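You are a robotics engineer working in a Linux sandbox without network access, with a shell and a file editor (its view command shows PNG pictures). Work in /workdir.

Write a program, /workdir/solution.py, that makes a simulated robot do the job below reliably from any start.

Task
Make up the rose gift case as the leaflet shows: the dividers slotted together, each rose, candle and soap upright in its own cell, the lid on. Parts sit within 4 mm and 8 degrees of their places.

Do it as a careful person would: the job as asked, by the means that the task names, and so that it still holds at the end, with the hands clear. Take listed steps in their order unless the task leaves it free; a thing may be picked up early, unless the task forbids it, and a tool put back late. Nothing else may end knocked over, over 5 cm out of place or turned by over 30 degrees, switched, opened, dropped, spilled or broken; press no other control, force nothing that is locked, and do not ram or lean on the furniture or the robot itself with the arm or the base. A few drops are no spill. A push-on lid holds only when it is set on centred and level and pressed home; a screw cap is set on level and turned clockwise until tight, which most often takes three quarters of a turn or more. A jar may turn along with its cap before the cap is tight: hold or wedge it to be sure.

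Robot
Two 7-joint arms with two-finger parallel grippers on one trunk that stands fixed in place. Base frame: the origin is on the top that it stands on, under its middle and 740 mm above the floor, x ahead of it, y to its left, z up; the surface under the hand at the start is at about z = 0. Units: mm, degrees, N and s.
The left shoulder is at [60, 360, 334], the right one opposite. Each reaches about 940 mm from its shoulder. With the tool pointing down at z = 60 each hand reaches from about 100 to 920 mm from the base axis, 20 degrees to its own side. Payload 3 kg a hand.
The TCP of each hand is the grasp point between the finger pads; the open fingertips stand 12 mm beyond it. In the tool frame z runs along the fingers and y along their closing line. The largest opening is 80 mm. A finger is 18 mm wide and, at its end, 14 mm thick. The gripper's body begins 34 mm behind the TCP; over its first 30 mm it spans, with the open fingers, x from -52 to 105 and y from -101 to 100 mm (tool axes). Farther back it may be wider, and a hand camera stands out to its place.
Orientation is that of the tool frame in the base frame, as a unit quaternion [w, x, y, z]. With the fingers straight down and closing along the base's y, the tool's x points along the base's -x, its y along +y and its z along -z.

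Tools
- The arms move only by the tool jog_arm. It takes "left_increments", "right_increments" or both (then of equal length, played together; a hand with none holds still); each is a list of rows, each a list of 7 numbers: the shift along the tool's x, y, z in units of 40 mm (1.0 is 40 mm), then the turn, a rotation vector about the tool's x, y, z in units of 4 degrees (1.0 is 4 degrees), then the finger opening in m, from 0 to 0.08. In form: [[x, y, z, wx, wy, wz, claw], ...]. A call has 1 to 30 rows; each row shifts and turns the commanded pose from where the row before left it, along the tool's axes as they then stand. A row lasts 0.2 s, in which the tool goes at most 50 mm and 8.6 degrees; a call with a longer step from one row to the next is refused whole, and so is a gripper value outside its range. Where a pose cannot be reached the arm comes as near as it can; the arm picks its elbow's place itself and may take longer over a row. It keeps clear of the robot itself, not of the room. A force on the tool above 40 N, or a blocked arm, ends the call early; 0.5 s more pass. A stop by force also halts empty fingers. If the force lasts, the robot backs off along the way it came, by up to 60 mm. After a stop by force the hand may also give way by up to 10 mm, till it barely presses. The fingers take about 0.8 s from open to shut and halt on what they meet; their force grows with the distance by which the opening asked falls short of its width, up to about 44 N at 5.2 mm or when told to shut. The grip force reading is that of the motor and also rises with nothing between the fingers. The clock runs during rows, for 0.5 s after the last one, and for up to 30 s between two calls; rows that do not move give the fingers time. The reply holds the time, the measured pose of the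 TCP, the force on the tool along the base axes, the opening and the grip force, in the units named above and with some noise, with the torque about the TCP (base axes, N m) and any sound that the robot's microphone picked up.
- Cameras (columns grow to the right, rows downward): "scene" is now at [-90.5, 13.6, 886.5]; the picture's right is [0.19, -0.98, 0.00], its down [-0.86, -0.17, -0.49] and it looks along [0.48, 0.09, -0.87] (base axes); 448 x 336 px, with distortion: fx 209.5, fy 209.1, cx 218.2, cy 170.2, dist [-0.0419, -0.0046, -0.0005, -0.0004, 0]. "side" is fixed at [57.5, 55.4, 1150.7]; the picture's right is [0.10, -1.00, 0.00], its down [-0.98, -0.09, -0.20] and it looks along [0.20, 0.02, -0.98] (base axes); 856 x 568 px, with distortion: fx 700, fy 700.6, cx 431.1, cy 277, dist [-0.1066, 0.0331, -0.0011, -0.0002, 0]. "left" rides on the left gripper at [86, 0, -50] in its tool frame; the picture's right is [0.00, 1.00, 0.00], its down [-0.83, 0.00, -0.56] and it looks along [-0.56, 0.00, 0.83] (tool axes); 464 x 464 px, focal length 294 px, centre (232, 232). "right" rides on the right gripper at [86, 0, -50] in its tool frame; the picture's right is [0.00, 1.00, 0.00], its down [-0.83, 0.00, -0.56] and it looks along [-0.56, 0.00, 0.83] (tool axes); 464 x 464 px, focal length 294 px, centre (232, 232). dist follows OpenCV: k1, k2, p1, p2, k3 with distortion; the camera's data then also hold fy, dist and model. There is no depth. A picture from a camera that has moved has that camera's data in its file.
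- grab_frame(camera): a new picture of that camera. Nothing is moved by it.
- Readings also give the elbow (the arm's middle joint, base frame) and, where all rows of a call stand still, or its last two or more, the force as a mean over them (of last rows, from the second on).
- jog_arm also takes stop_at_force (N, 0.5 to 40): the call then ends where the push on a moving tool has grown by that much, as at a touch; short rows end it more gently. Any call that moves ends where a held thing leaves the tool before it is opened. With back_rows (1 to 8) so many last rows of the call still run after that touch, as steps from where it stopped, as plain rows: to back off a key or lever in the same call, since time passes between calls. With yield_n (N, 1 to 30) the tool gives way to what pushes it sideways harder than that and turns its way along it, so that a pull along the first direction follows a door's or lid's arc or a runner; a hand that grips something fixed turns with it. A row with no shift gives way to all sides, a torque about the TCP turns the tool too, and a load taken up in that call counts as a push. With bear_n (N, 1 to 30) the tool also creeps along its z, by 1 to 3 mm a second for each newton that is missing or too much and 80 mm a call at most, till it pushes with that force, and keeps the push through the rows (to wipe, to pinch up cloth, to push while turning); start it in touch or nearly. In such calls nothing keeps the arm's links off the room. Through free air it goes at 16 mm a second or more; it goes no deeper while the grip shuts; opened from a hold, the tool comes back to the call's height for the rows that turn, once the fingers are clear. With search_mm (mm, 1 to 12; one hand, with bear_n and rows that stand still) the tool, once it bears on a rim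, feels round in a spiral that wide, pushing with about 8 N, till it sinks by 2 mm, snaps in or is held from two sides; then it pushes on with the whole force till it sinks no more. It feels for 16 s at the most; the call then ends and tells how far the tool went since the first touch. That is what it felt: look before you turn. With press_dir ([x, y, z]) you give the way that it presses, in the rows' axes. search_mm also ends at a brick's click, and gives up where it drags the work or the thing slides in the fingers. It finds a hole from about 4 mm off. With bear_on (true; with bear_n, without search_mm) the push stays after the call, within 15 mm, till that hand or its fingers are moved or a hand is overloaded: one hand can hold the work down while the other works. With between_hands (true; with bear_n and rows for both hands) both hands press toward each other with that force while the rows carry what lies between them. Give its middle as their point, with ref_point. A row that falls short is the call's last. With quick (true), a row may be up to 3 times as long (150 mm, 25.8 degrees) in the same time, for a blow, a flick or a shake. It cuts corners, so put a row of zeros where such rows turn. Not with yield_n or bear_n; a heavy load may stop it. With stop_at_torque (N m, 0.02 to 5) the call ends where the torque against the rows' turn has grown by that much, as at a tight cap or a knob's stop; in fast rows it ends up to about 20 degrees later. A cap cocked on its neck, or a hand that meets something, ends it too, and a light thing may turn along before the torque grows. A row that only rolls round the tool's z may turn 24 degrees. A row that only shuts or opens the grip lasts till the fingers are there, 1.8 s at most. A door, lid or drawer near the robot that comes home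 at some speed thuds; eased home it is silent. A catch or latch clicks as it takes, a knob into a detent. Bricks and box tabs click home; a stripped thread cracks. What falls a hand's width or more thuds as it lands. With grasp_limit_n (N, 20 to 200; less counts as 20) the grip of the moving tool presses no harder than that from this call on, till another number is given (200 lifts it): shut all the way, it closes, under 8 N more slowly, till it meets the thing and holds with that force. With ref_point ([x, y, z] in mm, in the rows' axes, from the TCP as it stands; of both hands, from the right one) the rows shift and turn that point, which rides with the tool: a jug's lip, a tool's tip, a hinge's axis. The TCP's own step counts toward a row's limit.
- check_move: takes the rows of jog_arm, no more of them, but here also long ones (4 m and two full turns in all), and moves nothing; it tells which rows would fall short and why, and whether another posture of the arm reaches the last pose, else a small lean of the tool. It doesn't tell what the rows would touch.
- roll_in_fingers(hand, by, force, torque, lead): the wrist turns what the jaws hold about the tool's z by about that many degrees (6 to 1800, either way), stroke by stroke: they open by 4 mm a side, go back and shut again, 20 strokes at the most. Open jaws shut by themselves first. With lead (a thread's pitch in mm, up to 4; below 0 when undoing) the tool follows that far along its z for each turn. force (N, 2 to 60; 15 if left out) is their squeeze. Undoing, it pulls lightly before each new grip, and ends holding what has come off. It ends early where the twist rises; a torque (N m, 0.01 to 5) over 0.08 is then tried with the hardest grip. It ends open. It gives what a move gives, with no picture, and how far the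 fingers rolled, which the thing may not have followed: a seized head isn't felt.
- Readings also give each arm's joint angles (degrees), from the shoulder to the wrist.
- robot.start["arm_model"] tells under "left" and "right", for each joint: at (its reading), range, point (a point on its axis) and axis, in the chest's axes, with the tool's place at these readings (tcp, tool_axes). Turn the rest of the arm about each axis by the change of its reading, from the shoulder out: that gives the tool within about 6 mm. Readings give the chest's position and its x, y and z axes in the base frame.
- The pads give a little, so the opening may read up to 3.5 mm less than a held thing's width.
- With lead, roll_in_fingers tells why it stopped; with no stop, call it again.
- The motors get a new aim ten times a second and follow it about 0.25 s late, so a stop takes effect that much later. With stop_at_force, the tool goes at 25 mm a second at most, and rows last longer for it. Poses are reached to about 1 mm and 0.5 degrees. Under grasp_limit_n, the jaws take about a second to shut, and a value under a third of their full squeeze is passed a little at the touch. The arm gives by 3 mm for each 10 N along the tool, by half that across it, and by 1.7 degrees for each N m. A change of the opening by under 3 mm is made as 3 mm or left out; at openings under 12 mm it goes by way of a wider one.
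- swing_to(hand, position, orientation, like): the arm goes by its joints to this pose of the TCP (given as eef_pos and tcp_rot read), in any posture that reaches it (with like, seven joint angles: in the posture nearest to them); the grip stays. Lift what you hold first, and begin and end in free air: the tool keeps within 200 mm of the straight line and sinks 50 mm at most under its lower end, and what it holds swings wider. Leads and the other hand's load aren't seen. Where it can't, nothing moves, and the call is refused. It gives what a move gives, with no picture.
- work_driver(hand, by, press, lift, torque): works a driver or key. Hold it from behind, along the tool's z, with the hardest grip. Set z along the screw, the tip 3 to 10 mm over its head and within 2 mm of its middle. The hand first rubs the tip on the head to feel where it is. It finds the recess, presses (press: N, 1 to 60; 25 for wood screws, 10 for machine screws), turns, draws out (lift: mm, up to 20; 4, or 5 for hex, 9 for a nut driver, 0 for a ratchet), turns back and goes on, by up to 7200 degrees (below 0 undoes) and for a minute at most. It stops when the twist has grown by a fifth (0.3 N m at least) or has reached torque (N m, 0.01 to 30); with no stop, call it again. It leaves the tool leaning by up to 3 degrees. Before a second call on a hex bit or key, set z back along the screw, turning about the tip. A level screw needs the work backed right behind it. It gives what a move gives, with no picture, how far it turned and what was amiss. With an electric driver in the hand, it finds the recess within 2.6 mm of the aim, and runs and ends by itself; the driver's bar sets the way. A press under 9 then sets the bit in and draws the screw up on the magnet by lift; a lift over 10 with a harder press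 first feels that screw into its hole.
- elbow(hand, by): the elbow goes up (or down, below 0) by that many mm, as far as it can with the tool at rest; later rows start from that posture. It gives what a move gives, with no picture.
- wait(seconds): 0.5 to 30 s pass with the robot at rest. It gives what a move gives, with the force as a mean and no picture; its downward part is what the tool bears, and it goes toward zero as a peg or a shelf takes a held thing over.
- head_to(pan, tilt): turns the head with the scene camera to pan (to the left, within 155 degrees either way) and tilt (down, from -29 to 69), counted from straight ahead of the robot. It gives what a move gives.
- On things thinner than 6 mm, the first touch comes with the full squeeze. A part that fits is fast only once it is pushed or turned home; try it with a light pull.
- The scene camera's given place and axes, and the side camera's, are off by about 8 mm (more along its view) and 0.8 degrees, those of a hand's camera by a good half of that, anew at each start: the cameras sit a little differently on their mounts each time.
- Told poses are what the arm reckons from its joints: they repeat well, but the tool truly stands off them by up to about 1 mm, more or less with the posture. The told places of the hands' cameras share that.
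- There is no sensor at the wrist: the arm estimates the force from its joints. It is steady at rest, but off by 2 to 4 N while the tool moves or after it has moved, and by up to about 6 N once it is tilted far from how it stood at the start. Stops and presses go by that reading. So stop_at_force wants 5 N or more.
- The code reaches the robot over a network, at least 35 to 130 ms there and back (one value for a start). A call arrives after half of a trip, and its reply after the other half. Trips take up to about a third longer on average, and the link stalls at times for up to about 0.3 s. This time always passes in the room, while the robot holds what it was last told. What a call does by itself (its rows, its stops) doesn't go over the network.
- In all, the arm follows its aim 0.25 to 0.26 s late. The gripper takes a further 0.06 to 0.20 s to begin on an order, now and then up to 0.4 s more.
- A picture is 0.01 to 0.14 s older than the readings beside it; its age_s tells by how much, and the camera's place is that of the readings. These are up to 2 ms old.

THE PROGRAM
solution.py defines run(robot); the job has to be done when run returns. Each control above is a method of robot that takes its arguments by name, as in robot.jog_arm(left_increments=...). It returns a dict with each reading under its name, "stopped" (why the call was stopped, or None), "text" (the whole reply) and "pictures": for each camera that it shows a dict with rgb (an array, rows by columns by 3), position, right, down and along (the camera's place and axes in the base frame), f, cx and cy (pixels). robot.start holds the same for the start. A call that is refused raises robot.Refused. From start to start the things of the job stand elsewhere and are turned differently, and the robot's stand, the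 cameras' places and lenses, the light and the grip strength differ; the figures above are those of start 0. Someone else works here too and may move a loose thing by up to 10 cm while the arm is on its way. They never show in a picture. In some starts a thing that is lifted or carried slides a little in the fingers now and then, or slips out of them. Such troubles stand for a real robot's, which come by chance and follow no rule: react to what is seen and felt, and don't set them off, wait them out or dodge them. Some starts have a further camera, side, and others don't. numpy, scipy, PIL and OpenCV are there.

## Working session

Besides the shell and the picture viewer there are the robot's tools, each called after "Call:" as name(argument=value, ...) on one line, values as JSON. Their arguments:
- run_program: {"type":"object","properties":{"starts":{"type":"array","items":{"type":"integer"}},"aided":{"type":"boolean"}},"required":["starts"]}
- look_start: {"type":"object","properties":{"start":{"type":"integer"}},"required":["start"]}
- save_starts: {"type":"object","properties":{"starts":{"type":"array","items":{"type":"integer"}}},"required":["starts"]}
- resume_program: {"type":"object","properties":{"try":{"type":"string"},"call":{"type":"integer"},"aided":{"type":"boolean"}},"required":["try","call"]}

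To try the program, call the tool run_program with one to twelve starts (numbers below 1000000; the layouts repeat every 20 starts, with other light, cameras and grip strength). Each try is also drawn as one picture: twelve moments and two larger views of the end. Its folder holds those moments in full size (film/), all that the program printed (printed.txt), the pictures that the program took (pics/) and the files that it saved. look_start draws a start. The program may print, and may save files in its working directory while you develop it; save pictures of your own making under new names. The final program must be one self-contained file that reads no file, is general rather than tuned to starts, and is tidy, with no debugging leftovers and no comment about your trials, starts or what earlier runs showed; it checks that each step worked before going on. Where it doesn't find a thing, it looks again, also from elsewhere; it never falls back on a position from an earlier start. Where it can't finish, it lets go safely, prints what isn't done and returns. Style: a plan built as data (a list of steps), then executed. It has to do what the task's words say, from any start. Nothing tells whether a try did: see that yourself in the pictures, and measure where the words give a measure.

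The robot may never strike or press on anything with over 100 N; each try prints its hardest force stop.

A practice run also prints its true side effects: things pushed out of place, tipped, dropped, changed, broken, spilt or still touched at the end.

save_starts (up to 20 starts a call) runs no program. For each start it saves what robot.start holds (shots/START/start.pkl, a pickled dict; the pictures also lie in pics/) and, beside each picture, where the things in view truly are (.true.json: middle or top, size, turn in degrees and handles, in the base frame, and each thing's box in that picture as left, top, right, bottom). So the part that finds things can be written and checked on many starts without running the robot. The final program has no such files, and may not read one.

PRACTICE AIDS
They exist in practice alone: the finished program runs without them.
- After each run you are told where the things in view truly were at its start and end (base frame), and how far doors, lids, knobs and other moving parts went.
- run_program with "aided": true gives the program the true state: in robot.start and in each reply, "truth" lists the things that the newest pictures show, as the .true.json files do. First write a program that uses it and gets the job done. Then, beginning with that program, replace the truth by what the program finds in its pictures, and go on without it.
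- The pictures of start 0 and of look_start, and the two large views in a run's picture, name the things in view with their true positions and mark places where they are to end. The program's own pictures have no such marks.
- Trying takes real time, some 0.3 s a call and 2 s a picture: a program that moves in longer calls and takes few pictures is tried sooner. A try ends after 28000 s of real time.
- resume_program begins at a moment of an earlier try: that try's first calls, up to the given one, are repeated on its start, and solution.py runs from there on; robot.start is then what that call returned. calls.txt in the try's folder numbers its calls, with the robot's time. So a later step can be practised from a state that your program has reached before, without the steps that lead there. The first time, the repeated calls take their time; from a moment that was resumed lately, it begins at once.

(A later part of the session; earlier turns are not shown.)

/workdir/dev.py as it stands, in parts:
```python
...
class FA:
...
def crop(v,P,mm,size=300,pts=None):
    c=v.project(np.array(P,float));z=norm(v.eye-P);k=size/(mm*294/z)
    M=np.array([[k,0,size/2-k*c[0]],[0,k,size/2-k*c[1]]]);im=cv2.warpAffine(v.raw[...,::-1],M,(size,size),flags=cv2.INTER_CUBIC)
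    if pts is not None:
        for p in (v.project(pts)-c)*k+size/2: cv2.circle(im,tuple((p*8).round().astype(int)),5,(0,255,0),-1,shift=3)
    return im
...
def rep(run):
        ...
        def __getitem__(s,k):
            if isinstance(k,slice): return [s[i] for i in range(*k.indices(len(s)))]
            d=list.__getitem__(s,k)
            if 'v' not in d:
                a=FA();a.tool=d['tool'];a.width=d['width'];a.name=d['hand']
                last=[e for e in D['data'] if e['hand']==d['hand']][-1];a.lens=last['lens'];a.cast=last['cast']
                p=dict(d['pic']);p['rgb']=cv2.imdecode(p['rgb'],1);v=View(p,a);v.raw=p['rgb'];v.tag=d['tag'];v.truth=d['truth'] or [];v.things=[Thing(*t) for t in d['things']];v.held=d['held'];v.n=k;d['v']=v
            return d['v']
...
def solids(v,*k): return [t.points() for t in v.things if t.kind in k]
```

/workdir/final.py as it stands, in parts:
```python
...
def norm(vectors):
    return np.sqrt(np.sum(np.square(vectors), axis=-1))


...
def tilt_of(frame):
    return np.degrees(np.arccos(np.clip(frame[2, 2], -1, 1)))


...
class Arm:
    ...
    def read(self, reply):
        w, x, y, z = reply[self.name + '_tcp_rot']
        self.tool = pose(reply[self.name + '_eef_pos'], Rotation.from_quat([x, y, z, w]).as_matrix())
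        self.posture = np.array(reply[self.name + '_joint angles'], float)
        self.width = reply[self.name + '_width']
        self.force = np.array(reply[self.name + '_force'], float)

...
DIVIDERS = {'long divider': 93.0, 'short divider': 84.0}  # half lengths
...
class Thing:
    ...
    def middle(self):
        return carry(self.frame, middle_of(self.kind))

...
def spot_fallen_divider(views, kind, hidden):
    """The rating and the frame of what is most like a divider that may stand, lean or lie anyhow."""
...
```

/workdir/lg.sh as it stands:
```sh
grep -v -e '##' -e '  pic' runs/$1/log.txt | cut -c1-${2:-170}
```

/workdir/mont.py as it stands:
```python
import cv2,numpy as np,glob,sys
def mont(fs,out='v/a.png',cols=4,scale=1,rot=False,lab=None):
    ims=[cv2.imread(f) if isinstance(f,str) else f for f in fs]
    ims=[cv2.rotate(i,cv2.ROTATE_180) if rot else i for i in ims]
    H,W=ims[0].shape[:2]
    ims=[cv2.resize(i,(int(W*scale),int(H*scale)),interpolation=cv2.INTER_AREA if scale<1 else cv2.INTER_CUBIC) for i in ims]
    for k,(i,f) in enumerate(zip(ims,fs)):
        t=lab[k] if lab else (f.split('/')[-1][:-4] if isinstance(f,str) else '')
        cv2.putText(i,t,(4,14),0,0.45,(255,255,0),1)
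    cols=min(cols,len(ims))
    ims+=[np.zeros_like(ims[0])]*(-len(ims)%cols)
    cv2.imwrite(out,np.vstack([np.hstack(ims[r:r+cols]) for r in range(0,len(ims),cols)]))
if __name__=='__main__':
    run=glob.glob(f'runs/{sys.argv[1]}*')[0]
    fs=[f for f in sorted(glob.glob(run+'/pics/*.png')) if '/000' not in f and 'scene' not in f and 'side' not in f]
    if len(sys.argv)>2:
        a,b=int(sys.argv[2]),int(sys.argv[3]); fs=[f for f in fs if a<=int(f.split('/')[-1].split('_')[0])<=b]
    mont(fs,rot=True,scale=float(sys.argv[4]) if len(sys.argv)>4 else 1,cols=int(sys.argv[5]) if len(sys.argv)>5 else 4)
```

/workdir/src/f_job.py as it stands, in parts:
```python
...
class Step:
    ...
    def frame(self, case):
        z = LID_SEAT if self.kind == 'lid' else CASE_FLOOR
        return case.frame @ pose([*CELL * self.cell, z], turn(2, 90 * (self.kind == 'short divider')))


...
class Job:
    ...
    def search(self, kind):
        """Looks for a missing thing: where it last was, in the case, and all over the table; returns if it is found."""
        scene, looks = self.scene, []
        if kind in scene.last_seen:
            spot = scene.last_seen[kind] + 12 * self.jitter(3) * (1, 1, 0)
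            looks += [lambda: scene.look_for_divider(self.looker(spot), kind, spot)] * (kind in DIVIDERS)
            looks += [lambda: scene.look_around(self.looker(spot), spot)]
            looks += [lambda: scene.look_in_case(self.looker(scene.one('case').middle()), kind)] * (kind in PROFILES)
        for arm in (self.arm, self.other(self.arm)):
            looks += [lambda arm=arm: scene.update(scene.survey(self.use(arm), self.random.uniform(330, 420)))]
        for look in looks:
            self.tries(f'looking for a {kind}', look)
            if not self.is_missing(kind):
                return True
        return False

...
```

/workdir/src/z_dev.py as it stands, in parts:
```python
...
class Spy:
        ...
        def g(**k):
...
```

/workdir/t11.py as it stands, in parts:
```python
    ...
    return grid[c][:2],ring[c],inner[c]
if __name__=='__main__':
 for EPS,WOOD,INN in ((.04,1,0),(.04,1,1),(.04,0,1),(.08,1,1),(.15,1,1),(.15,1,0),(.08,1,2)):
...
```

```bash
cd /workdir && sh lg.sh 016_start7 150 | grep -v -e '^case' -e '^lid' -e '^sunk' | head -70
```

```text
[-755.  770.] [('case', 390.0, -7.0, 0.0, 0), ('leaflet', 522.0, 8.0, 0.0, 0), ('lid', 387.0, 253.0, 7.0, 1), ('long divider', 247.0, 248.0, 21.0, 0),
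===== long divider at (0, 0.5)
  state 0 call 65 
found [('lid', 388.0, 253.0, 7.0, 0), ('long divider', 248.0, 246.0, 21.0, 0), ('long divider', 208.0, 244.0, 21.0, 0)]
choose 25 [('r', 121), ('r', 120), ('r', 119), ('l', 46), ('l', 39), ('l', 37)]
hold right long divider [247.9 246.5  21. ] [-45.   0.  28.] 180.0 180.0 [ 55.3  29.   15.9 117.7 -13.4  35.  -12.9]
divider [-0.   0.2  0. ] 89 90 -0.9
gripped 2.2
INJECTED at [341.   14.8  92.8] 0.95
TROUBLE injected drop
===== long divider at (0, 0.5)
  state 1 call 87 
fallen? long divider 0.58 [395.2 150.8  25.1] 0.85
fallen! long divider 0.58 [387.2  20.4  16.7] 3.06 -0.01
found [('lid', 386.0, 252.0, 7.0, 1), ('long divider', 207.0, 244.0, 21.0, 0)]
choose 20 [('r', 114), ('r', 112), ('r', 108), ('l', 40), ('l', 39), ('l', 37)]
hold right long divider [206.7 244.5  21. ] [-45.   0.  24.] 180.0 180.0 [ 65.3  27.1   9.5 120.9  -8.   32.6 -12.3]
divider [ 0.  -1.   0.2] 87 90 -1.3
gripped 2.6
divider [ 0.   0.3 -0. ] 7 7 -14.7
divider [ 0.  -0.  -0.1] 7 10 1.5
lowered [0.  0.5 1.7] [ 0.4  0.2 25.5]
lowered [ 2.2 -0.9  2.1] [ 1.9  0.4 25.5]
lowered [ 1.2 -0.5  2.3] [-0.5  1.3 25.4]
TROUBLE the long divider does not go in
===== long divider at (0, 0.5)
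  state 2 call 182 
put down at [ 545.8 -465.6   23.7] 180.0
left 0.8
fallen? long divider 0.51 [294.8 256.   47.8] 176.74
fallen! long divider 0.43 [294.  253.5  48.9] 172.22 0.01
found [('long divider', 518.0, -499.0, 13.0, 0)]
choose 85 [('r', 141), ('r', 136), ('r', 136)]
hold right long divider [ 518.4 -499.5   13. ] [-18.   0.  19.] 180.0 180.0 [-13.6  16.3  -4.7 142.5   3.7  21.2 -69.7]
divider [-0.  0.  0.] 85 90 None
gripped 2.6
divider [ 0.   0.3 -0.1] 17 17 -5.7
lowered [-0.3 -1.7  0.9] [ 0.2  0.1 25.5]
lowered [-0.4  0.3  0.6] [-1.2  0.5 25.4]
lowered [1.4 0.1 0.2] [ 1.5  1.2 25.5]
TROUBLE the long divider does not go in
===== long divider at (0, 0.5)
  state 3 call 282 
put down at [ 506.9 -609.6   18.8] 179.84
left -1.5
fallen? long divider 0.42 [ 733.8 -662.7    4.9] 135.0
TROUBLE the right hand cannot look at [ 734. -663.    5.]
found [('long divider', 516.0, -598.0, 13.0, 0)]
choose 65 [('r', 166), ('r', 162), ('r', 165)]
hold right long divider [ 516.  -597.7   13. ] [-45.    0.   27.7] 168.0 180.0 [ -4.3  21.5 -24.2 134.1  -5.9  29.6 -69.3]
divider [-0.   0.1  0.1] 83 90 None
gripped 2.2
divider [ 0.   0.1 -0.1] 4 11 -6.3
divider [ 0.   0.1 -0. ] 4 11 -10.3
divider [-0.  -0.1 -0. ] 4 11 -1.1
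lowered [-0.2 -0.5  3.4] [-0.  -0.  25.1]
lowered [1.  0.7 1.5] [ 1.9  0.9 25.3]
lowered [-0.2  0.5  1.7] [-0.8 -0.3 25.4]
TROUBLE the long divider does not go in
===== long divider at (0, 0.5)
  state 4 call 378 
put down at [ 413.2 -531.    27.3] 168.04
left 0.8
fallen? long divider 0.41 [ 406.9 -411.3   11.2] 144.76
fallen! long divider 0.39 [ 404.6 -403.8   -0.6] 138.19 0.13
TROUBLE the left hand cannot look at [ 456. -574.   13.]
===== long divider at (0, 0.5)
  state 5 call 438 
fallen? long divider 0.47 [ 725.2 -673.8   -1.7] 104.01
TROUBLE the right hand cannot look at [ 725. -674.   -2.]
```

```bash
cd /workdir && cat > t22.py <<'E'
exec(open('dev.py').read())
def groups():
    for run in sorted(glob.glob('runs/01[6-9]_*')):
        A=rep(run[5:]);ks=[k for k in range(len(A)) if 'look_for_divider' in list.__getitem__(A,k)['tag']];g=[]
        for k in ks:
            if g and g[-1][-1]==k-1 and len(g[-1])<6: g[-1].append(k)
            else: g.append([k])
        for x in g:
            V=[A[k] for k in x];n=lambda kind:sum(t.kind==kind for t in V[0].things)
            yield run[5:],x[0],V,'long divider' if n('long divider')<2 else 'short divider'
if __name__=='__main__':
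  ims=[]
  for run,k,V,kind in groups():
    if (run,k) not in [('016_start3',g) for g in range(0,100)]+[('016_start7',g) for g in range(20,27)]: continue
    r,f=spot_fallen_divider(V,kind,solids(V[0],*DIVIDERS,'leaflet'));th=Thing(kind,f)
    T=[t for v in V[-1:] for t in v.truth if t['name']==kind];t=min(T,key=lambda t:norm(t['centre']-th.middle()))
    print(run,k,kind,round(r,2),th.middle().round(),t['centre'],round(tilt_of(f)),t['tilt'] if 'tilt' in t else 0)
    if tilt_of(f)<30 or tilt_of(f)>150: ims+=[crop(v,t['centre'],230,310) for v in V]
  mont(ims,cols=6)
E
python3 t22.py
```

```text
016_start3 19 long divider 0.55 [206. 216.  31.] [208.0, 217.0, 30.0] 8 0
016_start3 36 long divider 0.82 [338. -41.  33.] [339.0, -41.0, 32.0] 89 90
016_start3 53 short divider 0.62 [296. -24.  43.] [296.0, -24.0, 44.0] 2 0
016_start3 69 short divider 0.47 [289. 107.   4.] [294.0, -31.0, 18.0] 46 0
016_start3 83 short divider 0.77 [ 330. -103.   35.] [330.0, -103.0, 33.0] 91 90
```

View /workdir/v/a.png

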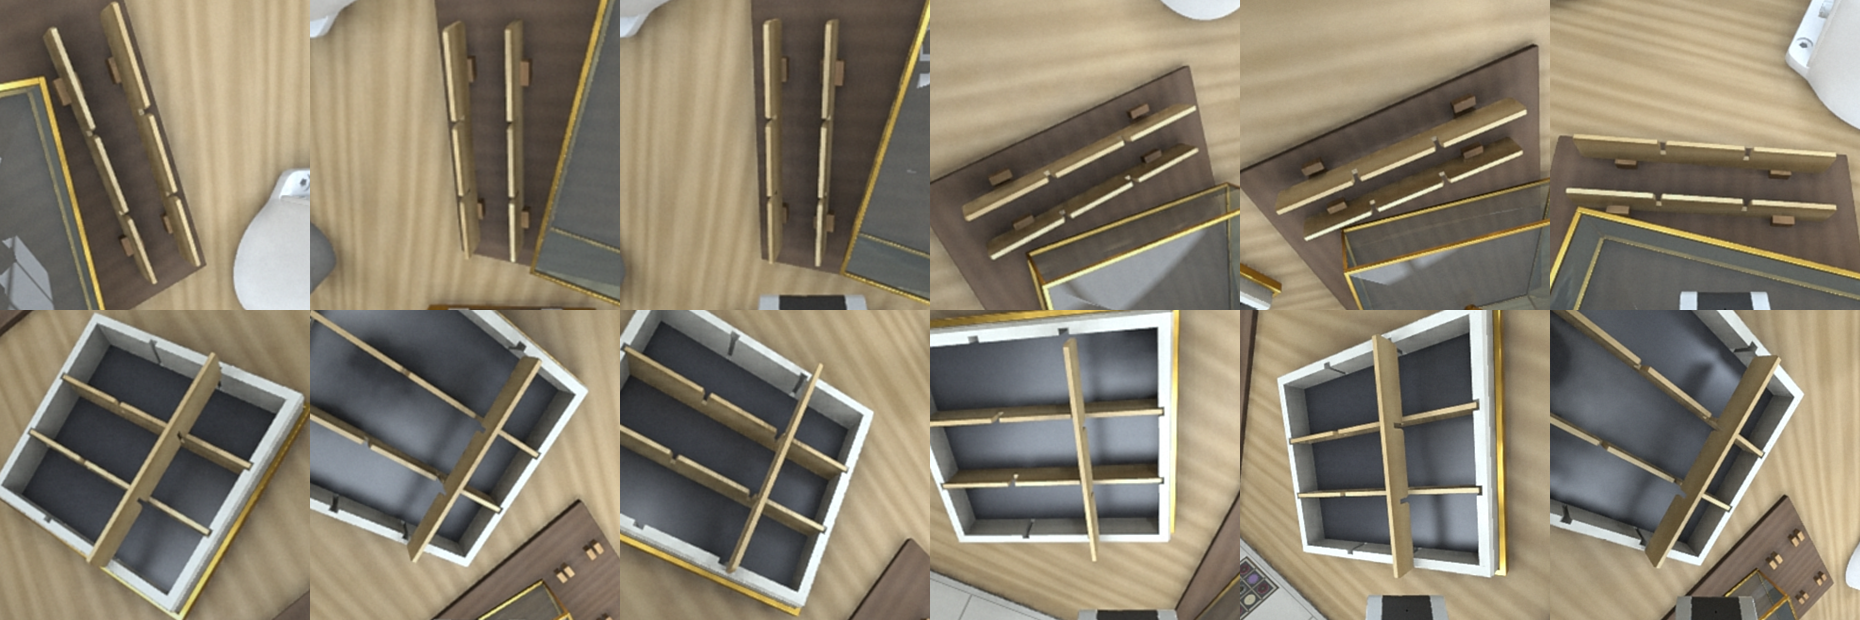

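```bash
cd /workdir && ls && cat build.sh && wc -l src/*.py && cat src/a_geom.py src/b_motion.py
```

```text
build.sh
dev.py
dev_case.py
e1.py
e2.py
e3.py
e4.py
e5.py
e6.py
e7.py
ed.py
feas.py
final.py
kin_test.py
lg.sh
lib0.py
mont.py
off.py
p1.py
par.sh
pics
runs
sets.py
sh.py
shots
show.py
solution.py
src
src_012
src_015
start0
t1.py
t10.py
t11.py
t12.py
t13.py
t14.py
t15.py
t16.py
t17.py
t18.py
t19.py
t2.py
t20.py
t21.py
t22.py
t3.py
t4.py
t5.py
t6.py
t7.py
t8.py
t9.py
t_dbg.py
t_exh.py
t_plan.py
t_plan2.py
t_sur.py
truth.py
v
x
# sh build.sh [experiment.py] [RUN STATE]
cd /workdir; cat src/a_geom.py src/b_motion.py src/c_parts.py src/d_vision.py src/d2_fallen.py src/e_scene.py src/f_job.py > final.py; cat final.py src/z_dev.py $1 > solution.py
if [ -n "$2" ]; then python3 - $2 $3 <<'P'
import pickle,zlib,base64,sys
d=pickle.load(open(f'runs/{sys.argv[1]}/data.pkl','rb'))['states'][int(sys.argv[2])]
open('solution.py','a').write('\nRESUME=%r\n'%base64.b64encode(zlib.compress(pickle.dumps(d))).decode());print('call',d['call'])
P
fi
python3 -c "import ast;ast.parse(open('solution.py').read())"
   272 src/a_geom.py
   391 src/b_motion.py
    77 src/c_parts.py
    74 src/collect.py
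   152 src/d2_fallen.py
   555 src/d_vision.py
   321 src/e_scene.py
   668 src/f_job.py
    27 src/probe.py
    76 src/z_dev.py
  2613 total
"""Makes up the rose gift case with two arms, seeing through the cameras on their hands.

Lengths are in mm. Angles are in degrees unless a name or a comment says otherwise.
A pose is a 4 x 4 matrix in the base frame.
"""
from contextlib import suppress
from dataclasses import dataclass, replace
from itertools import permutations, product, repeat

import cv2
import numpy as np
from scipy.spatial import cKDTree
from scipy.spatial.transform import Rotation

UP = np.array([0.0, 0.0, 1.0])
CAMERA = np.array([86.0, 0.0, -50.0])  # in the tool's frame


class Trouble(Exception):
    """A step did not work out; it may be tried again after a new look."""


# ---------------------------------------------------------------- geometry

def turn(axis, degrees):
    """Rotation matrices about a coordinate axis (0, 1 or 2), for one angle or an array of them."""
    angle = np.radians(degrees)
    i, j = (axis + 1) % 3, (axis + 2) % 3
    rot = np.zeros(np.shape(angle) + (3, 3))
    rot[..., axis, axis] = 1
    rot[..., i, i] = rot[..., j, j] = np.cos(angle)
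    rot[..., j, i] = np.sin(angle)
    rot[..., i, j] = -np.sin(angle)
    return rot


def pose(position=(0, 0, 0), rot=np.eye(3)):
    """A pose, or an array of poses from arrays of positions and rotations."""
    result = np.tile(np.eye(4), np.broadcast_shapes(np.shape(position)[:-1], np.shape(rot)[:-2]) + (1, 1))
    result[..., :3, :3], result[..., :3, 3] = rot, position
    return result


def small_pose(six):
    """A pose from a shift and a rotation vector in degrees."""
    return pose(six[:3], cv2.Rodrigues(np.radians(np.asarray(six[3:6], float)))[0])


def about(point, change):
    """A change of pose, or an array of them, made about a point instead of the origin."""
    return pose(point) @ change @ pose(np.negative(point))


def inverse(frame):
    return pose(-frame[:3, :3].T @ frame[:3, 3], frame[:3, :3].T)


def carry(frame, points):
    """Points given in a frame, as seen from outside it."""
    return np.asarray(points, float) @ frame[:3, :3].T + frame[:3, 3]


def shifted(frame, by):
    return pose(frame[:3, 3] + by, frame[:3, :3])


def rotation_vector(rot):
    return Rotation.from_matrix(rot).as_rotvec(degrees=True)


def difference(a, b):
    """The distance and the angle between two poses."""
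    return norm(a[:3, 3] - b[:3, 3]), norm(rotation_vector(a[:3, :3].T @ b[:3, :3]))


def between(a, b, share):
    rot = small_pose([0, 0, 0, *share * rotation_vector(a[:3, :3].T @ b[:3, :3])])[:3, :3]
    return pose(a[:3, 3] + share * (b[:3, 3] - a[:3, 3]), a[:3, :3] @ rot)


def norm(vectors):
    return np.sqrt(np.sum(np.square(vectors), axis=-1))


def unit(vectors):
    return vectors / np.maximum(norm(vectors), 1e-9)[..., None]


def bearing(vector):
    return np.degrees(np.arctan2(vector[1], vector[0]))


def yaw_of(frame):
    return bearing(frame[:3, 0])


def tilt_of(frame):
    return np.degrees(np.arccos(np.clip(frame[2, 2], -1, 1)))


def wrap(degrees, period=360):
    return (degrees + period / 2) % period - period / 2


def pointing_down(yaw, pitch=0.0):
    """The tool pointing down, its camera facing `yaw`; a pitch above 0 raises the camera's side."""
    return turn(2, yaw) @ np.diag([-1.0, 1.0, -1.0]) @ turn(1, pitch)


def facing(eye, target, yaw):
    """The tool's pose with its camera at `eye`, turned toward `yaw`, and `target` in sight clear of the fingers."""
    sight = unit(np.subtract(target, eye))
    across = turn(2, yaw)[:, 1]
    across = unit(across - (across @ sight) * sight)
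    rot = np.c_[np.cross(across, sight), across, sight] @ turn(1, 24)
    return pose(eye - rot @ CAMERA, rot)


def line_points(start, end, spacing):
    return np.linspace(start, end, int(np.ceil(norm(np.subtract(end, start)) / spacing)) + 1)


def corners(half, z=0.0):
    """The corners of a level rectangle, counter-clockwise."""
    return np.array([(half[0] * i, half[1] * j, z) for i, j in ((1, -1), (1, 1), (-1, 1), (-1, -1))], float)


def ring_points(half, z, spacing):
    ends = corners(half, z)
    return np.vstack([line_points(ends[k - 1], ends[k], spacing)[1:] for k in range(4)])


def sheet_points(half, z, spacing):
    xs, ys = (line_points([-h], [h], spacing)[:, 0] for h in half)
    return np.array([(x, y, z) for x in xs for y in ys])


def as_balls(points, radius=0.0):
    points = np.atleast_2d(points)
    return np.c_[points, np.broadcast_to(radius, len(points))]


def box_gaps(boxes, points):
    """The distance of each point from the nearest of some boxes, given by their opposite corners."""
    excess = np.abs(points[..., None, :] - boxes.mean(1)) - (boxes[:, 1] - boxes[:, 0]) / 2
    return (norm(np.maximum(excess, 0)) + np.minimum(excess.max(-1), 0)).min(-1)


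def boxes_around(points, size=60.0):
    """Boxes of at most about that size that together hold some points."""
    cells = np.unique((points - points.min(0)) // size, axis=0, return_inverse=True)[1].ravel()
    return np.array([(points[cells == k].min(0), points[cells == k].max(0)) for k in range(cells.max() + 1)])


def box_corners(boxes):
    picks = np.array(list(product((0, 1), repeat=3)))
    return np.asarray(boxes)[:, picks, np.arange(3)].reshape(-1, 3)


# ---------------------------------------------------------------- the shape of the robot

LINKS = [(0, 0, 0), (0, 0, -90), (0, 316, 90), (82.5, 0, 90), (-82.5, 384, -90), (0, 0, 90), (88, 0, 90)]
WRIST_TO_TCP = 207.0
LINK_BALLS = [  # link (0 is the foot, seen from the shoulder), middle in that link, radius
    (0, 0, 0, -314, 72), (0, 0, 0, -260, 63), (0, 0, 0, -205, 57), (0, -75, 0, -285, 75),
    (1, 0, -75, 0, 58), (1, 0, -30, 0, 60), (1, 0, -35, -65, 60), (1, 0, -10, -120, 58), (1, 0, 0, -165, 56),
    (2, 0, 0, 30, 60), (2, 0, 0, 75, 58), (2, 0, -65, 35, 60), (2, 0, -120, 10, 58), (2, 0, -170, 0, 56),
    (3, 0, 0, -100, 57), (3, 25, 20, -55, 55), (3, 82, 62, 0, 53), (3, 82, 20, 0, 53),
    (4, 0, 0, 20, 53), (4, 0, 0, 62, 53), (4, -45, 45, 25, 55), (4, -82, 95, 0, 57),
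    (5, 0, 0, -225, 56), (5, 0, 35, -180, 48), (5, 0, 70, -130, 38), (5, 0, 85, -75, 40),
    (5, 0, 82, 0, 50), (5, 0, 35, 0, 48),
    (6, 0, 0, 10, 48), (6, 45, 10, 0, 48), (6, 88, 38, 0, 46), (6, 88, -10, 0, 46),
    (7, 0, 0, 75, 46),
]
BALL_LINK = np.array([ball[0] for ball in LINK_BALLS])
BALL_MIDDLE = np.array([ball[1:4] for ball in LINK_BALLS], float)
BALL_RADIUS = np.array([ball[4] for ball in LINK_BALLS], float)
HAND_BOXES = np.array([  # body, camera and back plate, by opposite corners in the tool frame
    ((-24, -98, -50), (24, 98, -34)), ((-30, -102, -60), (30, 102, -42)), ((-33, -103, -135), (33, 103, -60)),
    ((33, -20, -105), (115, 20, -52)), ((-52, -25, -90), (-33, 25, -46))], float)
FINGERTIP = 12.0
MAST = as_balls(line_points((0, 0, 0), (-90, 0, 900), 60), 70)
COLUMNS = np.vstack([as_balls(line_points((60, y, 70), (60, y, 330), 45), 98) for y in (-360, 360)])  # barred to hands


def finger_boxes(opening):
    half = opening / 2
    one = np.array([((-9, half, -8), (9, half + 14, FINGERTIP)), ((-11, half + 3, -20), (11, half + 19, -8)),
                    ((-11, half + 8, -34), (11, half + 26, -20))], float)
    return np.vstack([one, np.sort(one * [1, -1, 1], axis=1)])


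class Chain:
    """The kinematics of one arm. A posture is its seven joint readings."""

    def __init__(self, model, chest):
        self.sign = np.sign(model['axis'][0][2])
        self.shoulder = np.add(chest, model['point'][0])
        self.low, self.high = np.array(model['range'], float).T

    def frames(self, postures):
        """Axes and origins of the foot, the seven links and the tool."""
        s = self.sign
        angles = np.atleast_2d(postures) * [s, 1, s, -1, s, -1, s] + [0, 0, 0, 0, 0, 180, 180]
        rots = [np.tile(np.eye(3), (len(angles), 1, 1))]
        origins = [np.tile(self.shoulder, (len(angles), 1))]
        for (across, along, twist), angle in zip(LINKS, angles.T):
            origins.append(origins[-1] + rots[-1] @ (turn(0, twist) @ [across, 0, along]))
            rots.append(rots[-1] @ turn(0, twist) @ turn(2, angle))
        origins.append(origins[-1] + WRIST_TO_TCP * rots[-1][:, :, 2])
        return np.stack(rots + rots[-1:], 1), np.stack(origins, 1)

    def tool(self, posture):
        rots, origins = self.frames(posture)
        return pose(origins[0, -1], rots[0, -1])

    def balls(self, rots, origins):
        return origins[:, BALL_LINK] + np.einsum('nbij,bj->nbi', rots[:, BALL_LINK], BALL_MIDDLE)

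    def room_in_joints(self, postures):
        return np.minimum(postures - self.low, self.high - postures).min(-1)

    def postures(self, tool, step=5.0):
        """All postures that reach a pose, with the last joint taken in steps."""
        s = self.sign
        last = np.arange(self.low[6] + 3, self.high[6] - 2, step)
        rot6 = tool[:3, :3] @ turn(2, -s * last - 180) @ turn(0, -90)
        wrist = tool[:3, 3] - WRIST_TO_TCP * tool[:3, 2] - LINKS[6][0] * rot6[:, :, 0]
        back6 = np.einsum('nji,nj->ni', rot6, self.shoulder - wrist)
        bend, upper, fore = LINKS[3][0], LINKS[2][1], LINKS[4][1]
        a, b = np.hypot(bend, upper), np.hypot(bend, fore)
        cosine = (a * a + b * b - norm(back6) ** 2) / (2 * a * b)
        q4 = np.degrees(np.arccos(np.clip(cosine, -1, 1)) - np.pi
                        - np.arctan2(bend, upper) - np.arctan2(bend, fore))
        back4 = turn(2, -q4) @ np.array([-bend, -upper, 0]) - [-bend, fore, 0]
        sine = back6[:, 2] / back4[:, 0]
        valid = (np.abs(cosine) < 1) & (np.abs(sine) < 1)
        first = np.degrees(np.arcsin(np.clip(sine, -1, 1)))
        found = []
        for q5, side in product((first, 180 - first), (1, -1)):
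            q6 = np.degrees(np.arctan2(back4[:, 1], back4[:, 0] * np.cos(np.radians(q5)))
                            - np.arctan2(back6[:, 1], back6[:, 0]))
            forearm = turn(0, 90) @ turn(2, q4) @ turn(0, -90) @ turn(2, q5) @ turn(0, 90) @ turn(2, q6)
            rot3 = rot6 @ forearm.transpose(0, 2, 1)
            q1 = np.degrees(np.arctan2(side * rot3[:, 1, 2], side * rot3[:, 0, 2]))
            q2 = np.degrees(side * np.arccos(np.clip(rot3[:, 2, 2], -1, 1)))
            q3 = np.degrees(np.arctan2(side * rot3[:, 2, 1], -side * rot3[:, 2, 0]))
            found.append(np.stack([s * q1, q2, s * q3, -q4, s * wrap(q5), wrap(110 - q6) + 70, last], 1)[valid])
        found = np.vstack(found)
        return found[self.room_in_joints(found) > 2]

    def follow(self, posture, tools):
        """The postures along a list of nearby poses, each by the least change; None if one is out of reach."""
        signs = np.array([self.sign, 1, self.sign, -1, self.sign, -1, self.sign])
        posture, result = np.array(posture, float), []
        for tool in tools:
            for _ in range(8):
                rots, origins = (each[0] for each in self.frames(posture))
                error = np.r_[(tool[:3, 3] - origins[-1]) / 300,
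                              cv2.Rodrigues(tool[:3, :3] @ rots[-1].T)[0].ravel()]
                if norm(error) < 2e-3:
                    break
                axes = rots[1:8, :, 2] * signs[:, None]
                jacobian = np.c_[np.cross(axes, origins[-1] - origins[1:8]) / 300, axes].T
                room = np.minimum(posture - self.low, self.high - posture)
                weighted = jacobian * np.clip(room / 15, 0.02, 1)
                change = weighted.T @ np.linalg.solve(weighted @ jacobian.T + 1e-4 * np.eye(6), error)
                posture = np.clip(posture + np.degrees(change), self.low + 1, self.high - 1)
            else:
                return None
            result.append(posture)
        return np.array(result)


# ---------------------------------------------------------------- moving an arm

ROW_SECONDS, ROW_SHIFT, ROW_TURN, ROWS_A_CALL = 0.2, 40.0, 4.0, 30
NO_POINTS, NO_BALLS, NO_BOXES = np.zeros((0, 3)), np.zeros((0, 4)), np.zeros((0, 2, 3))


class Stopped(Trouble):
    """The robot ended a move early."""


class Touched(Stopped):
    """The robot ended a move at a force."""


class Lost(Stopped):
    """What the hand held has slipped out of it."""


@dataclass
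class Option:
    """One way to do something: poses to pass in straight moves, and how good that is."""
    score: float
    way: list
    thing: object = None  # what is picked up there,
    hold: np.ndarray = None  # the tool's pose in that thing's frame,
    spin: float = 0.0  # and by how much the thing is turned on its place
    posture: np.ndarray = None


def best_first(options):
    return sorted(options, key=lambda option: -option.score)


class Clutter:
    """What an arm has to keep clear of: some points, and the sides of the box that it has to stay in."""

    def __init__(self, points, room):
        self.points, self.room = points, room
        self.tree = cKDTree(points)

    def gaps_to_room(self, points):
        return np.minimum(points - self.room[0], self.room[1] - points).min(-1)

    def gap_to_boxes(self, tool, boxes, enough=30.0):
        ends = carry(tool, box_corners(boxes))
        near = self.points[((self.points > ends.min(0) - enough) & (self.points < ends.max(0) + enough)).all(1)]
        return box_gaps(boxes, carry(inverse(tool), near)).min(initial=min(enough, self.gaps_to_room(ends).min()))

    def let_through(self, options, opening, gap):
        """Those options that leave the hand a gap, the best first; more room counts in their favour."""
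        boxes, passed = np.vstack([HAND_BOXES, finger_boxes(opening)]), []
        for option in options:
            room = min(self.gap_to_boxes(tool, boxes) for tool in option.way)
            if room >= gap:
                passed.append(replace(option, score=option.score + 2 * min(room, 10)))
        return best_first(passed)
< truncated lines 413-452 >
...turn View(self.robot.grab_frame(camera=self.name)['pictures'][self.name], self)

    def boxes(self, opening=None):
        return np.vstack([HAND_BOXES, finger_boxes(self.width if opening is None else opening), self.load])

    def body(self):
        """The whole arm as balls, for the other one to keep clear of."""
        links = as_balls(self.chain.balls(*self.chain.frames(self.posture))[0], BALL_RADIUS)
        hand = [(0, -65, -75), (0, 0, -75), (0, 65, -75), (75, 0, -75), (0, -30, -20), (0, 30, -20)]
        return np.vstack([links, as_balls(carry(self.tool, hand), 55)])

    # ---- clearance

    def own_gaps(self, postures, clutter):
        """For each posture, the least gap of the links from anything and of the hand from the robot."""
        rots, origins = self.chain.frames(postures)
        middles = self.chain.balls(rots, origins)
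        inner, outer, moving = BALL_LINK <= 2, BALL_LINK >= 5, BALL_LINK >= 2
        gaps = (norm(middles[:, inner, None] - middles[:, None, outer])
                - BALL_RADIUS[inner, None] - BALL_RADIUS[outer]).min((1, 2))
        foreign = np.vstack([self.neighbour, MAST])
        gaps = np.minimum(gaps, (norm(middles[:, moving, None] - foreign[:, :3])
                                 - BALL_RADIUS[moving, None] - foreign[:, 3]).min((1, 2)) - 10)
        gaps = np.minimum(gaps, clutter.gaps_to_balls(middles[:, moving], BALL_RADIUS[moving]) - 5)
        foreign = np.vstack([foreign, COLUMNS])
        around = np.concatenate([middles[:, inner], np.tile(foreign[:, :3], (len(middles), 1, 1))], 1)
        local = np.einsum('nbi,nij->nbj', around - origins[:, -1:], rots[:, -1])
        hand = box_gaps(np.vstack([HAND_BOXES[1:], finger_boxes(80)[[0, 3]], self.load]), local)
        gaps = np.minimum(gaps, (hand - np.r_[BALL_RADIUS[inner], foreign[:, 3]]).min(1))
        forearm = np.einsum('nbi,nij->nbj', middles[:, BALL_LINK == 5] - origins[:, -1:], rots[:, -1])
        return np.minimum(gaps, (box_gaps(HAND_BOXES[2:4], forearm) - BALL_RADIUS[BALL_LINK == 5]).min(1) + 15)

    def ease(self, postures, clutter):
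        """How comfortable each posture is, by its gaps and by the room left in the joints; under 0 is unfit."""
        gaps, room = self.own_gaps(postures, clutter), self.chain.room_in_joints(postures)
        return np.minimum(np.minimum(gaps, 45), 3 * (room - 2))

    def is_clear(self, postures, clutter, margin):
        """Whether a way keeps a margin; near its ends it need not be wider than it is there."""
        own = self.own_gaps(postures, clutter)
        if own.min() < min(10, own[0] - 2, own[-1] - 2):
            return False
        rots, origins = self.chain.frames(postures)
        boxes = self.boxes()
        gaps = np.array([clutter.gap_to_boxes(pose(origin, rot), boxes)
                         for origin, rot in zip(origins[:, -1], rots[:, -1])])
        return gaps.min() >= min(margin, gaps[0] - 2, gaps[-1] - 2)

    # ---- straight moves

    def rows(self, goals, speed, turn_speed=38.0):
        """Rows of jog_arm from the present aim through some poses, slowing down at the last."""
        rows, at = [], self.aim
        for goal in goals:
            distance, angle = difference(at, goal)
            count = int(np.ceil(max(distance / speed, angle / turn_speed) / ROW_SECONDS + 1e-6))
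            shares = list(np.arange(1, count + 1) / count)
            if goal is goals[-1] and max(distance / 10, angle / 3) > count:
                shares.insert(-1, 1 - 0.2 / count)
            origin = at
            for share in shares:
                to = between(origin, goal, share)
                step = inverse(at) @ to
                rows.append([*step[:3, 3] / ROW_SHIFT, *rotation_vector(step[:3, :3]) / ROW_TURN,
                             self.opening / 1000])
                at = to
        return [[float(value) for value in row] for row in rows]

    def jog(self, rows, **options):
        for first in range(0, len(rows), ROWS_A_CALL):
            reply = self.robot.jog_arm(**{self.name + '_increments': rows[first:first + ROWS_A_CALL]}, **options)
            self.take_in(reply)

    def move(self, *goals, speed=120.0, **options):
        """Takes the tool through some poses in straight lines."""
        self.jog(self.rows(goals, speed), **options)
        distance, angle = difference(self.tool, goals[-1])
        self.aim = goals[-1]
        if distance > 6 or angle > 3:
            self.aim = self.tool
            raise Trouble(f'the {self.name} arm fell short by {distance:.0f} mm and {angle:.0f} degrees')

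    def settle(self, goal, within=0.45):
        """Corrects the aim until the tool stands at a pose as exactly as it will."""
        for _ in range(3):
            distance, angle = difference(self.tool, goal)
            if distance < within and angle < within / 2:
                break
            self.move(goal @ inverse(self.tool) @ self.aim, speed=40.0)

    def feel(self, by, force, speed=20.0):
        """Shifts the tool until it touches something; returns how much of the way was left."""
        goal = shifted(self.tool, by)
        try:
            self.move(shifted(self.aim, by), speed=speed, stop_at_force=force)
        except Touched:
            return (goal[:3, 3] - self.tool[:3, 3]) @ unit(by)
        return 0.0

    def can_move(self, *goals):
        rows = self.rows(goals, speed=2000.0, turn_speed=400.0)
        reply = self.robot.check_move(**{self.name + '_increments': rows})
        return 'fall short' not in reply['text']

    def grip(self, opening, **options):
        self.opening = float(np.clip(opening, 0, 80))
        self.jog([[0.0] * 6 + [self.opening / 1000]] * 2, **options)

    def trace(self, posture, goals):
        """The postures that straight moves through some poses would pass, or None."""
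        tools, at = [], self.chain.tool(posture)
        for goal in goals:
            distance, angle = difference(at, goal)
            count = int(max(distance / 25, angle / 8)) + 1
            tools += [between(at, goal, (k + 1) / count) for k in range(count)]
            at = goal
        return self.chain.follow(posture, tools)

    # ---- swings

    def joint_line(self, start, end):
        return np.linspace(start, end, int(np.abs(end - start).max() / 4) + 2)

    def route(self, goal, clutter, margin):
        """Postures to pass on the way to a posture, or None."""
        start = self.posture

        def clear(*stops):
            line = np.vstack([self.joint_line(a, b) for a, b in zip(stops, stops[1:])])
            return self.is_clear(line, clutter, margin)

        if clear(start, goal):
            return [goal]
        lifted = []
        for posture in (start, goal):
            way = self.trace(posture, [shifted(self.chain.tool(posture), 90 * UP)])
            lifted.append(posture if way is None else way[-1])
        if clear(start, *lifted, goal):
            return lifted + [goal]
        for spread in np.repeat([10, 20, 35, 50], 25):
            via = (lifted[0] + lifted[1]) / 2 + self.random.normal(0, spread, 7)
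            via = np.clip(via, self.chain.low + 10, self.chain.high - 10)
            if self.own_gaps(via, clutter)[0] > 25 and self.chain.tool(via)[2, 3] > 120:
                for stops in ([via], [lifted[0], via, lifted[1]]):
                    if clear(start, *stops, goal):
                        return stops + [goal]
        return None

    def swing(self, stops):
        """Goes through some postures, in pieces short enough to leave the robot no other way to choose.

        Returns whether the robot took them all."""
        for stop in stops:
            line = self.joint_line(self.posture, stop)
            points = self.chain.frames(line)[1][:, -1]
            first = 0
            while first < len(line) - 1 and np.abs(line[-1] - line[first]).max() > 1:
                last = first + 1
                while last < len(line) - 1 and last - first < 40 and self.is_direct(points[first:last + 2]):
                    last += 1
                while not self.swing_once(line[last]):
                    last = (first + last) // 2
                    if last == first:
                        return False
                first = last
        return True

    @staticmethod
    def is_direct(points):
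        chord = np.linspace(points[0], points[-1], len(points))
        return norm(points - chord).max() < 130 and points[:, 2].min() > chord[:, 2].min() - 25

    def swing_once(self, posture):
        goal = self.chain.tool(posture)
        x, y, z, w = Rotation.from_matrix(goal[:3, :3]).as_quat()
        try:
            reply = self.robot.swing_to(hand=self.name, position=goal[:3, 3].tolist(), like=posture.tolist(),
                                        orientation=[float(w), float(x), float(y), float(z)])
        except self.robot.Refused:
            LOG('  ## from', self.posture.round(), self.tool[:3, 3].round(), 'to', posture.round(), goal[:3, 3].round())
            return False
        self.take_in(reply)
        self.aim = self.tool
        return True

    # ---- getting somewhere

    def stances(self, way, clutter):
        """Postures at the first of some poses from which straight moves get through the rest.

        Returns pairs of a score and a posture, the best first."""
        postures = self.chain.postures(way[-1])
        if not len(postures):
            return []
        ease = self.ease(postures, clutter)
        change = np.abs(postures - self.posture) @ [1, 1, 1, 1, 1, 1, 0.4]
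        scores = np.where(ease > 0, ease - 0.03 * change - 0.04 * np.abs(postures[:, [2, 4]]).sum(1), -np.inf)
        found, tried = [], []
        for k in np.argsort(-scores):
            if len(tried) == 4 or not np.isfinite(scores[k]):
                break
            if any(np.abs(postures[k] - other).max() < 25 for other in tried):
                continue
            tried.append(postures[k])
            back = self.trace(postures[k], way[::-1])
            least = -1 if back is None else self.ease(back, clutter).min()
            if least > 0:
                found.append((scores[k] + min(least - ease[k], 0) - max(20 - least, 0), back[-1]))
        return sorted(found, key=lambda pair: -pair[0])

    def glides(self, posture, way, clutter, margin):
        """Clear routes in straight moves from a posture to a way and through it: their ease and their stops."""
        here, goal = self.chain.tool(posture), way[0]
        heights = max(here[2, 3], goal[2, 3]) + np.array([0, 30, 70])
        leads = [[]] + [[shifted(end, (z - end[2, 3]) * UP) for end in (here, goal)] for z in heights]
        leads.append([self.clear_of_shoulder(between(here, goal, 0.5), heights[1])])
        present = self.ease(posture[None], clutter)[0]
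        for lead in leads:
            there = self.trace(posture, lead + [goal])
            rest = None if there is None else self.trace(there[-1], way)
            if rest is not None and self.is_clear(np.vstack([posture, there]), clutter, margin):
                on_the_way, at_the_end = self.ease(there, clutter).min(), self.ease(rest, clutter).min()
                yield at_the_end if on_the_way > present - 3 else min(on_the_way, at_the_end), lead

    def clear_of_shoulder(self, tool, z):
        """A pose moved to a height, and outward to where the arm is not folded."""
        outward = (tool[:3, 3] - self.chain.shoulder) * (1, 1, 0)
        return shifted(tool, unit(outward) * max(380 - norm(outward), 0) + (z - tool[2, 3]) * UP)

    def glide(self, way, clutter, margin, least):
        """Goes to the first pose of a way in straight moves, if that leaves the arm fit for the rest."""
        for ease, lead in self.glides(self.posture, way, clutter, margin):
            if ease >= least and self.can_move(*lead, *way):
                self.move(*lead, way[0], speed=130 if len(self.load) else 200)
                return True
        return False

    def reach(self, way, clutter, margin=15.0):
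        """Goes to the first of some poses, in a posture from which the rest can follow in straight moves.

        Returns whether it found a way there."""
        for unfold in (True, False):
            distance, angle = difference(self.aim, way[0])
            if len(self.load) or distance < 250 and angle < 50:
                if self.glide(way, clutter, margin, least=5 if len(self.load) else 18):
                    return True
            for _, posture in self.stances(way, clutter):
                stops = self.route(posture, clutter, margin)
                if stops and self.swing(stops) and (len(way) == 1 or self.can_move(*way)):
                    return True
            if self.glide(way, clutter, margin, least=1):
                return True
            if not (unfold and self.glide([self.clear_of_shoulder(self.aim, self.aim[2, 3] + 60)], clutter, 5, -10)):
                return False

    def reach_any(self, options, clutter):
        """Goes to the start of the first option that it finds a way to, and returns that option."""
        for option in options:
            if self.reach(option.way, clutter):
                return option
        raise Trouble(f'the {self.name} arm finds no way')

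    def swerve(self, tool):
        """By how much a pose has the camera face away from straight out."""
        return wrap(bearing(-tool[:3, 0]) - bearing(tool[:3, 3] - self.chain.shoulder))

    def rank(self, options, clutter, count=5):
        """The first few of some options that the arm can follow, scored anew, with the postures to begin in."""
        ranked = []
        for option in options:
            stances = self.stances(option.way, clutter)
            if stances:
                ranked.append(replace(option, score=option.score + stances[0][0], posture=stances[0][1]))
            if len(ranked) == count:
                break
        return best_first(ranked)

    def rank_onward(self, posture, options, clutter, count=4):
        """As `rank`, but favouring what straight moves from a posture lead to."""
        ranked = []
        for option in self.rank(options, clutter, count):
            ease = next(self.glides(posture, option.way, clutter, 10), (-1,))[0]
            ranked.append(replace(option, score=option.score + (ease if ease > 5 else -40)))
        return best_first(ranked)

    def go_look(self, eye, target, clutter, swerve):
        """A picture of a place from some point, with the hand turned about `swerve` from straight out; or None."""
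        ahead = bearing(np.subtract(target, self.chain.shoulder)) + swerve
        options = [Option(-0.2 * abs(off) - 0.05 * abs(wrap(ahead + off - bearing(-self.tool[:3, 0]))),
                          [facing(eye, target, ahead + off)]) for off in range(-180, 180, 30)]
        for option in self.rank(clutter.let_through(options, self.width, 18), clutter, count=3):
            if self.reach(option.way, clutter):
                return self.look()
        return None
```

```bash
cd /workdir && cat src/c_parts.py
```

```text
# ---------------------------------------------------------------- the parts
# Each part's frame stands in the middle of its foot, with x along its length.

MAT_TOP = 8.0
CASE_INSIDE, CASE_RIM, CASE_FOOT = (90.0, 81.0), (97.2, 88.2), (104.0, 95.0)
CASE_TOP, CASE_FLOOR = 31.0, 5.5
CELL = np.array([61.0, 55.0])
DIVIDERS = {'long divider': 93.0, 'short divider': 84.0}  # half lengths
DIVIDER_HEIGHT, DIVIDER_THICKNESS = 26.0, 3.0
DIVIDER_END = np.array([(-1.3, 0), (0, 3), (0, 23), (-1.3, 26)])  # the corners of an end, along and up
HOLDER_PLACE = 55.0  # a loose divider stands in two blocks, this far from its middle
LID_SIDES, LID_FRAME, LID_TOP = (103.0, 94.0), (101.7, 92.7), 57.0
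KNOB_RADIUS, KNOB_TOP = 11.0, 80.0
LEAFLET_HALF, LEAFLET_TOP, LEAFLET_LEAN = 210.0, 265.0, 0.55
ROSE = [(0, 13.3), (11, 15.5), (22, 18.5), (30, 19.6), (36, 19.2), (40.5, 17.4), (43, 14)]
PROFILES = {  # heights and radii of the round parts
    'red rose': np.array(ROSE), 'white rose': np.array(ROSE), 'candle': np.array([(0, 18.2), (38.5, 19.3)]),
    'soap': np.array([(0, 18.5), (2, 20.4), (26, 21.3), (33, 19.7), (38, 15.5)])}
WAIST = 20.0  # about half the height of each of them


def ground_near(z):
    """The height of a mat or of the table, whichever a foot that is seen at some height stands on."""
    return MAT_TOP if z > 4.5 else 0.0


def circle_points(radius, z, count):
    return carry(pose(z * UP), turn(2, np.arange(count) * 360 / count)[:, :, 0] * radius)


def middle_of(kind):
    return UP * (WAIST if kind in PROFILES else DIVIDER_HEIGHT / 2 if kind in DIVIDERS else 0)


def surface_points(kind):
    """Points that cover a part closely enough for no finger to fit between them."""
    if kind in PROFILES:
        heights, radii = PROFILES[kind].T
        rings = [circle_points(np.interp(z, heights, radii), z, 14) for z in np.linspace(0, heights[-1], 6)]
        return np.vstack(rings + [circle_points(7, z, 4) for z in heights[[0, -1]]])
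    if kind in DIVIDERS:
        return np.vstack([ring_points((DIVIDERS[kind], DIVIDER_THICKNESS / 2), z, 7)
                          for z in np.linspace(0, DIVIDER_HEIGHT, 3)])
    if kind == 'holder':
        return np.vstack([sheet_points((12, 7), 9, 5) + (x, 0, 0) for x in (-HOLDER_PLACE, HOLDER_PLACE)])
    if kind == 'case':
        return np.vstack([ring_points(CASE_INSIDE, CASE_TOP, 7), ring_points(CASE_RIM, CASE_TOP, 7),
                          ring_points(CASE_FOOT, 14, 7), sheet_points(CASE_INSIDE, CASE_FLOOR, 12)])
    if kind == 'lid':
        return np.vstack([sheet_points(LID_SIDES, LID_TOP, 11), circle_points(KNOB_RADIUS, KNOB_TOP, 8)]
                         + [ring_points(LID_SIDES, z, 11) for z in np.linspace(0, LID_TOP, 6)])
    return np.vstack([line_points((z * LEAFLET_LEAN, -LEAFLET_HALF, z), (z * LEAFLET_LEAN, LEAFLET_HALF, z), 13)
                      for z in np.linspace(0, LEAFLET_TOP, 24)])


@dataclass(eq=False)
class Thing:
    kind: str
    frame: np.ndarray
    step: object = None  # the step for which it was set in the case
    fallen: bool = False  # whether it is where it has to be cleared away from

    def middle(self):
        return carry(self.frame, middle_of(self.kind))

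    def points(self):
        return carry(self.frame, surface_points(self.kind))

    def solids(self):
        """Convex pieces, each given by points, that cover the thing."""
        if self.kind != 'case':
            return [self.points()]
        rings = [corners(CASE_INSIDE, CASE_FLOOR), corners(CASE_INSIDE, CASE_TOP), corners(CASE_RIM, CASE_TOP),
                 corners(CASE_FOOT, 14), corners(CASE_FOOT, 0)]
        return [carry(self.frame, np.vstack([ring[[k - 1, k]] for ring in rings])) for k in range(4)]
```

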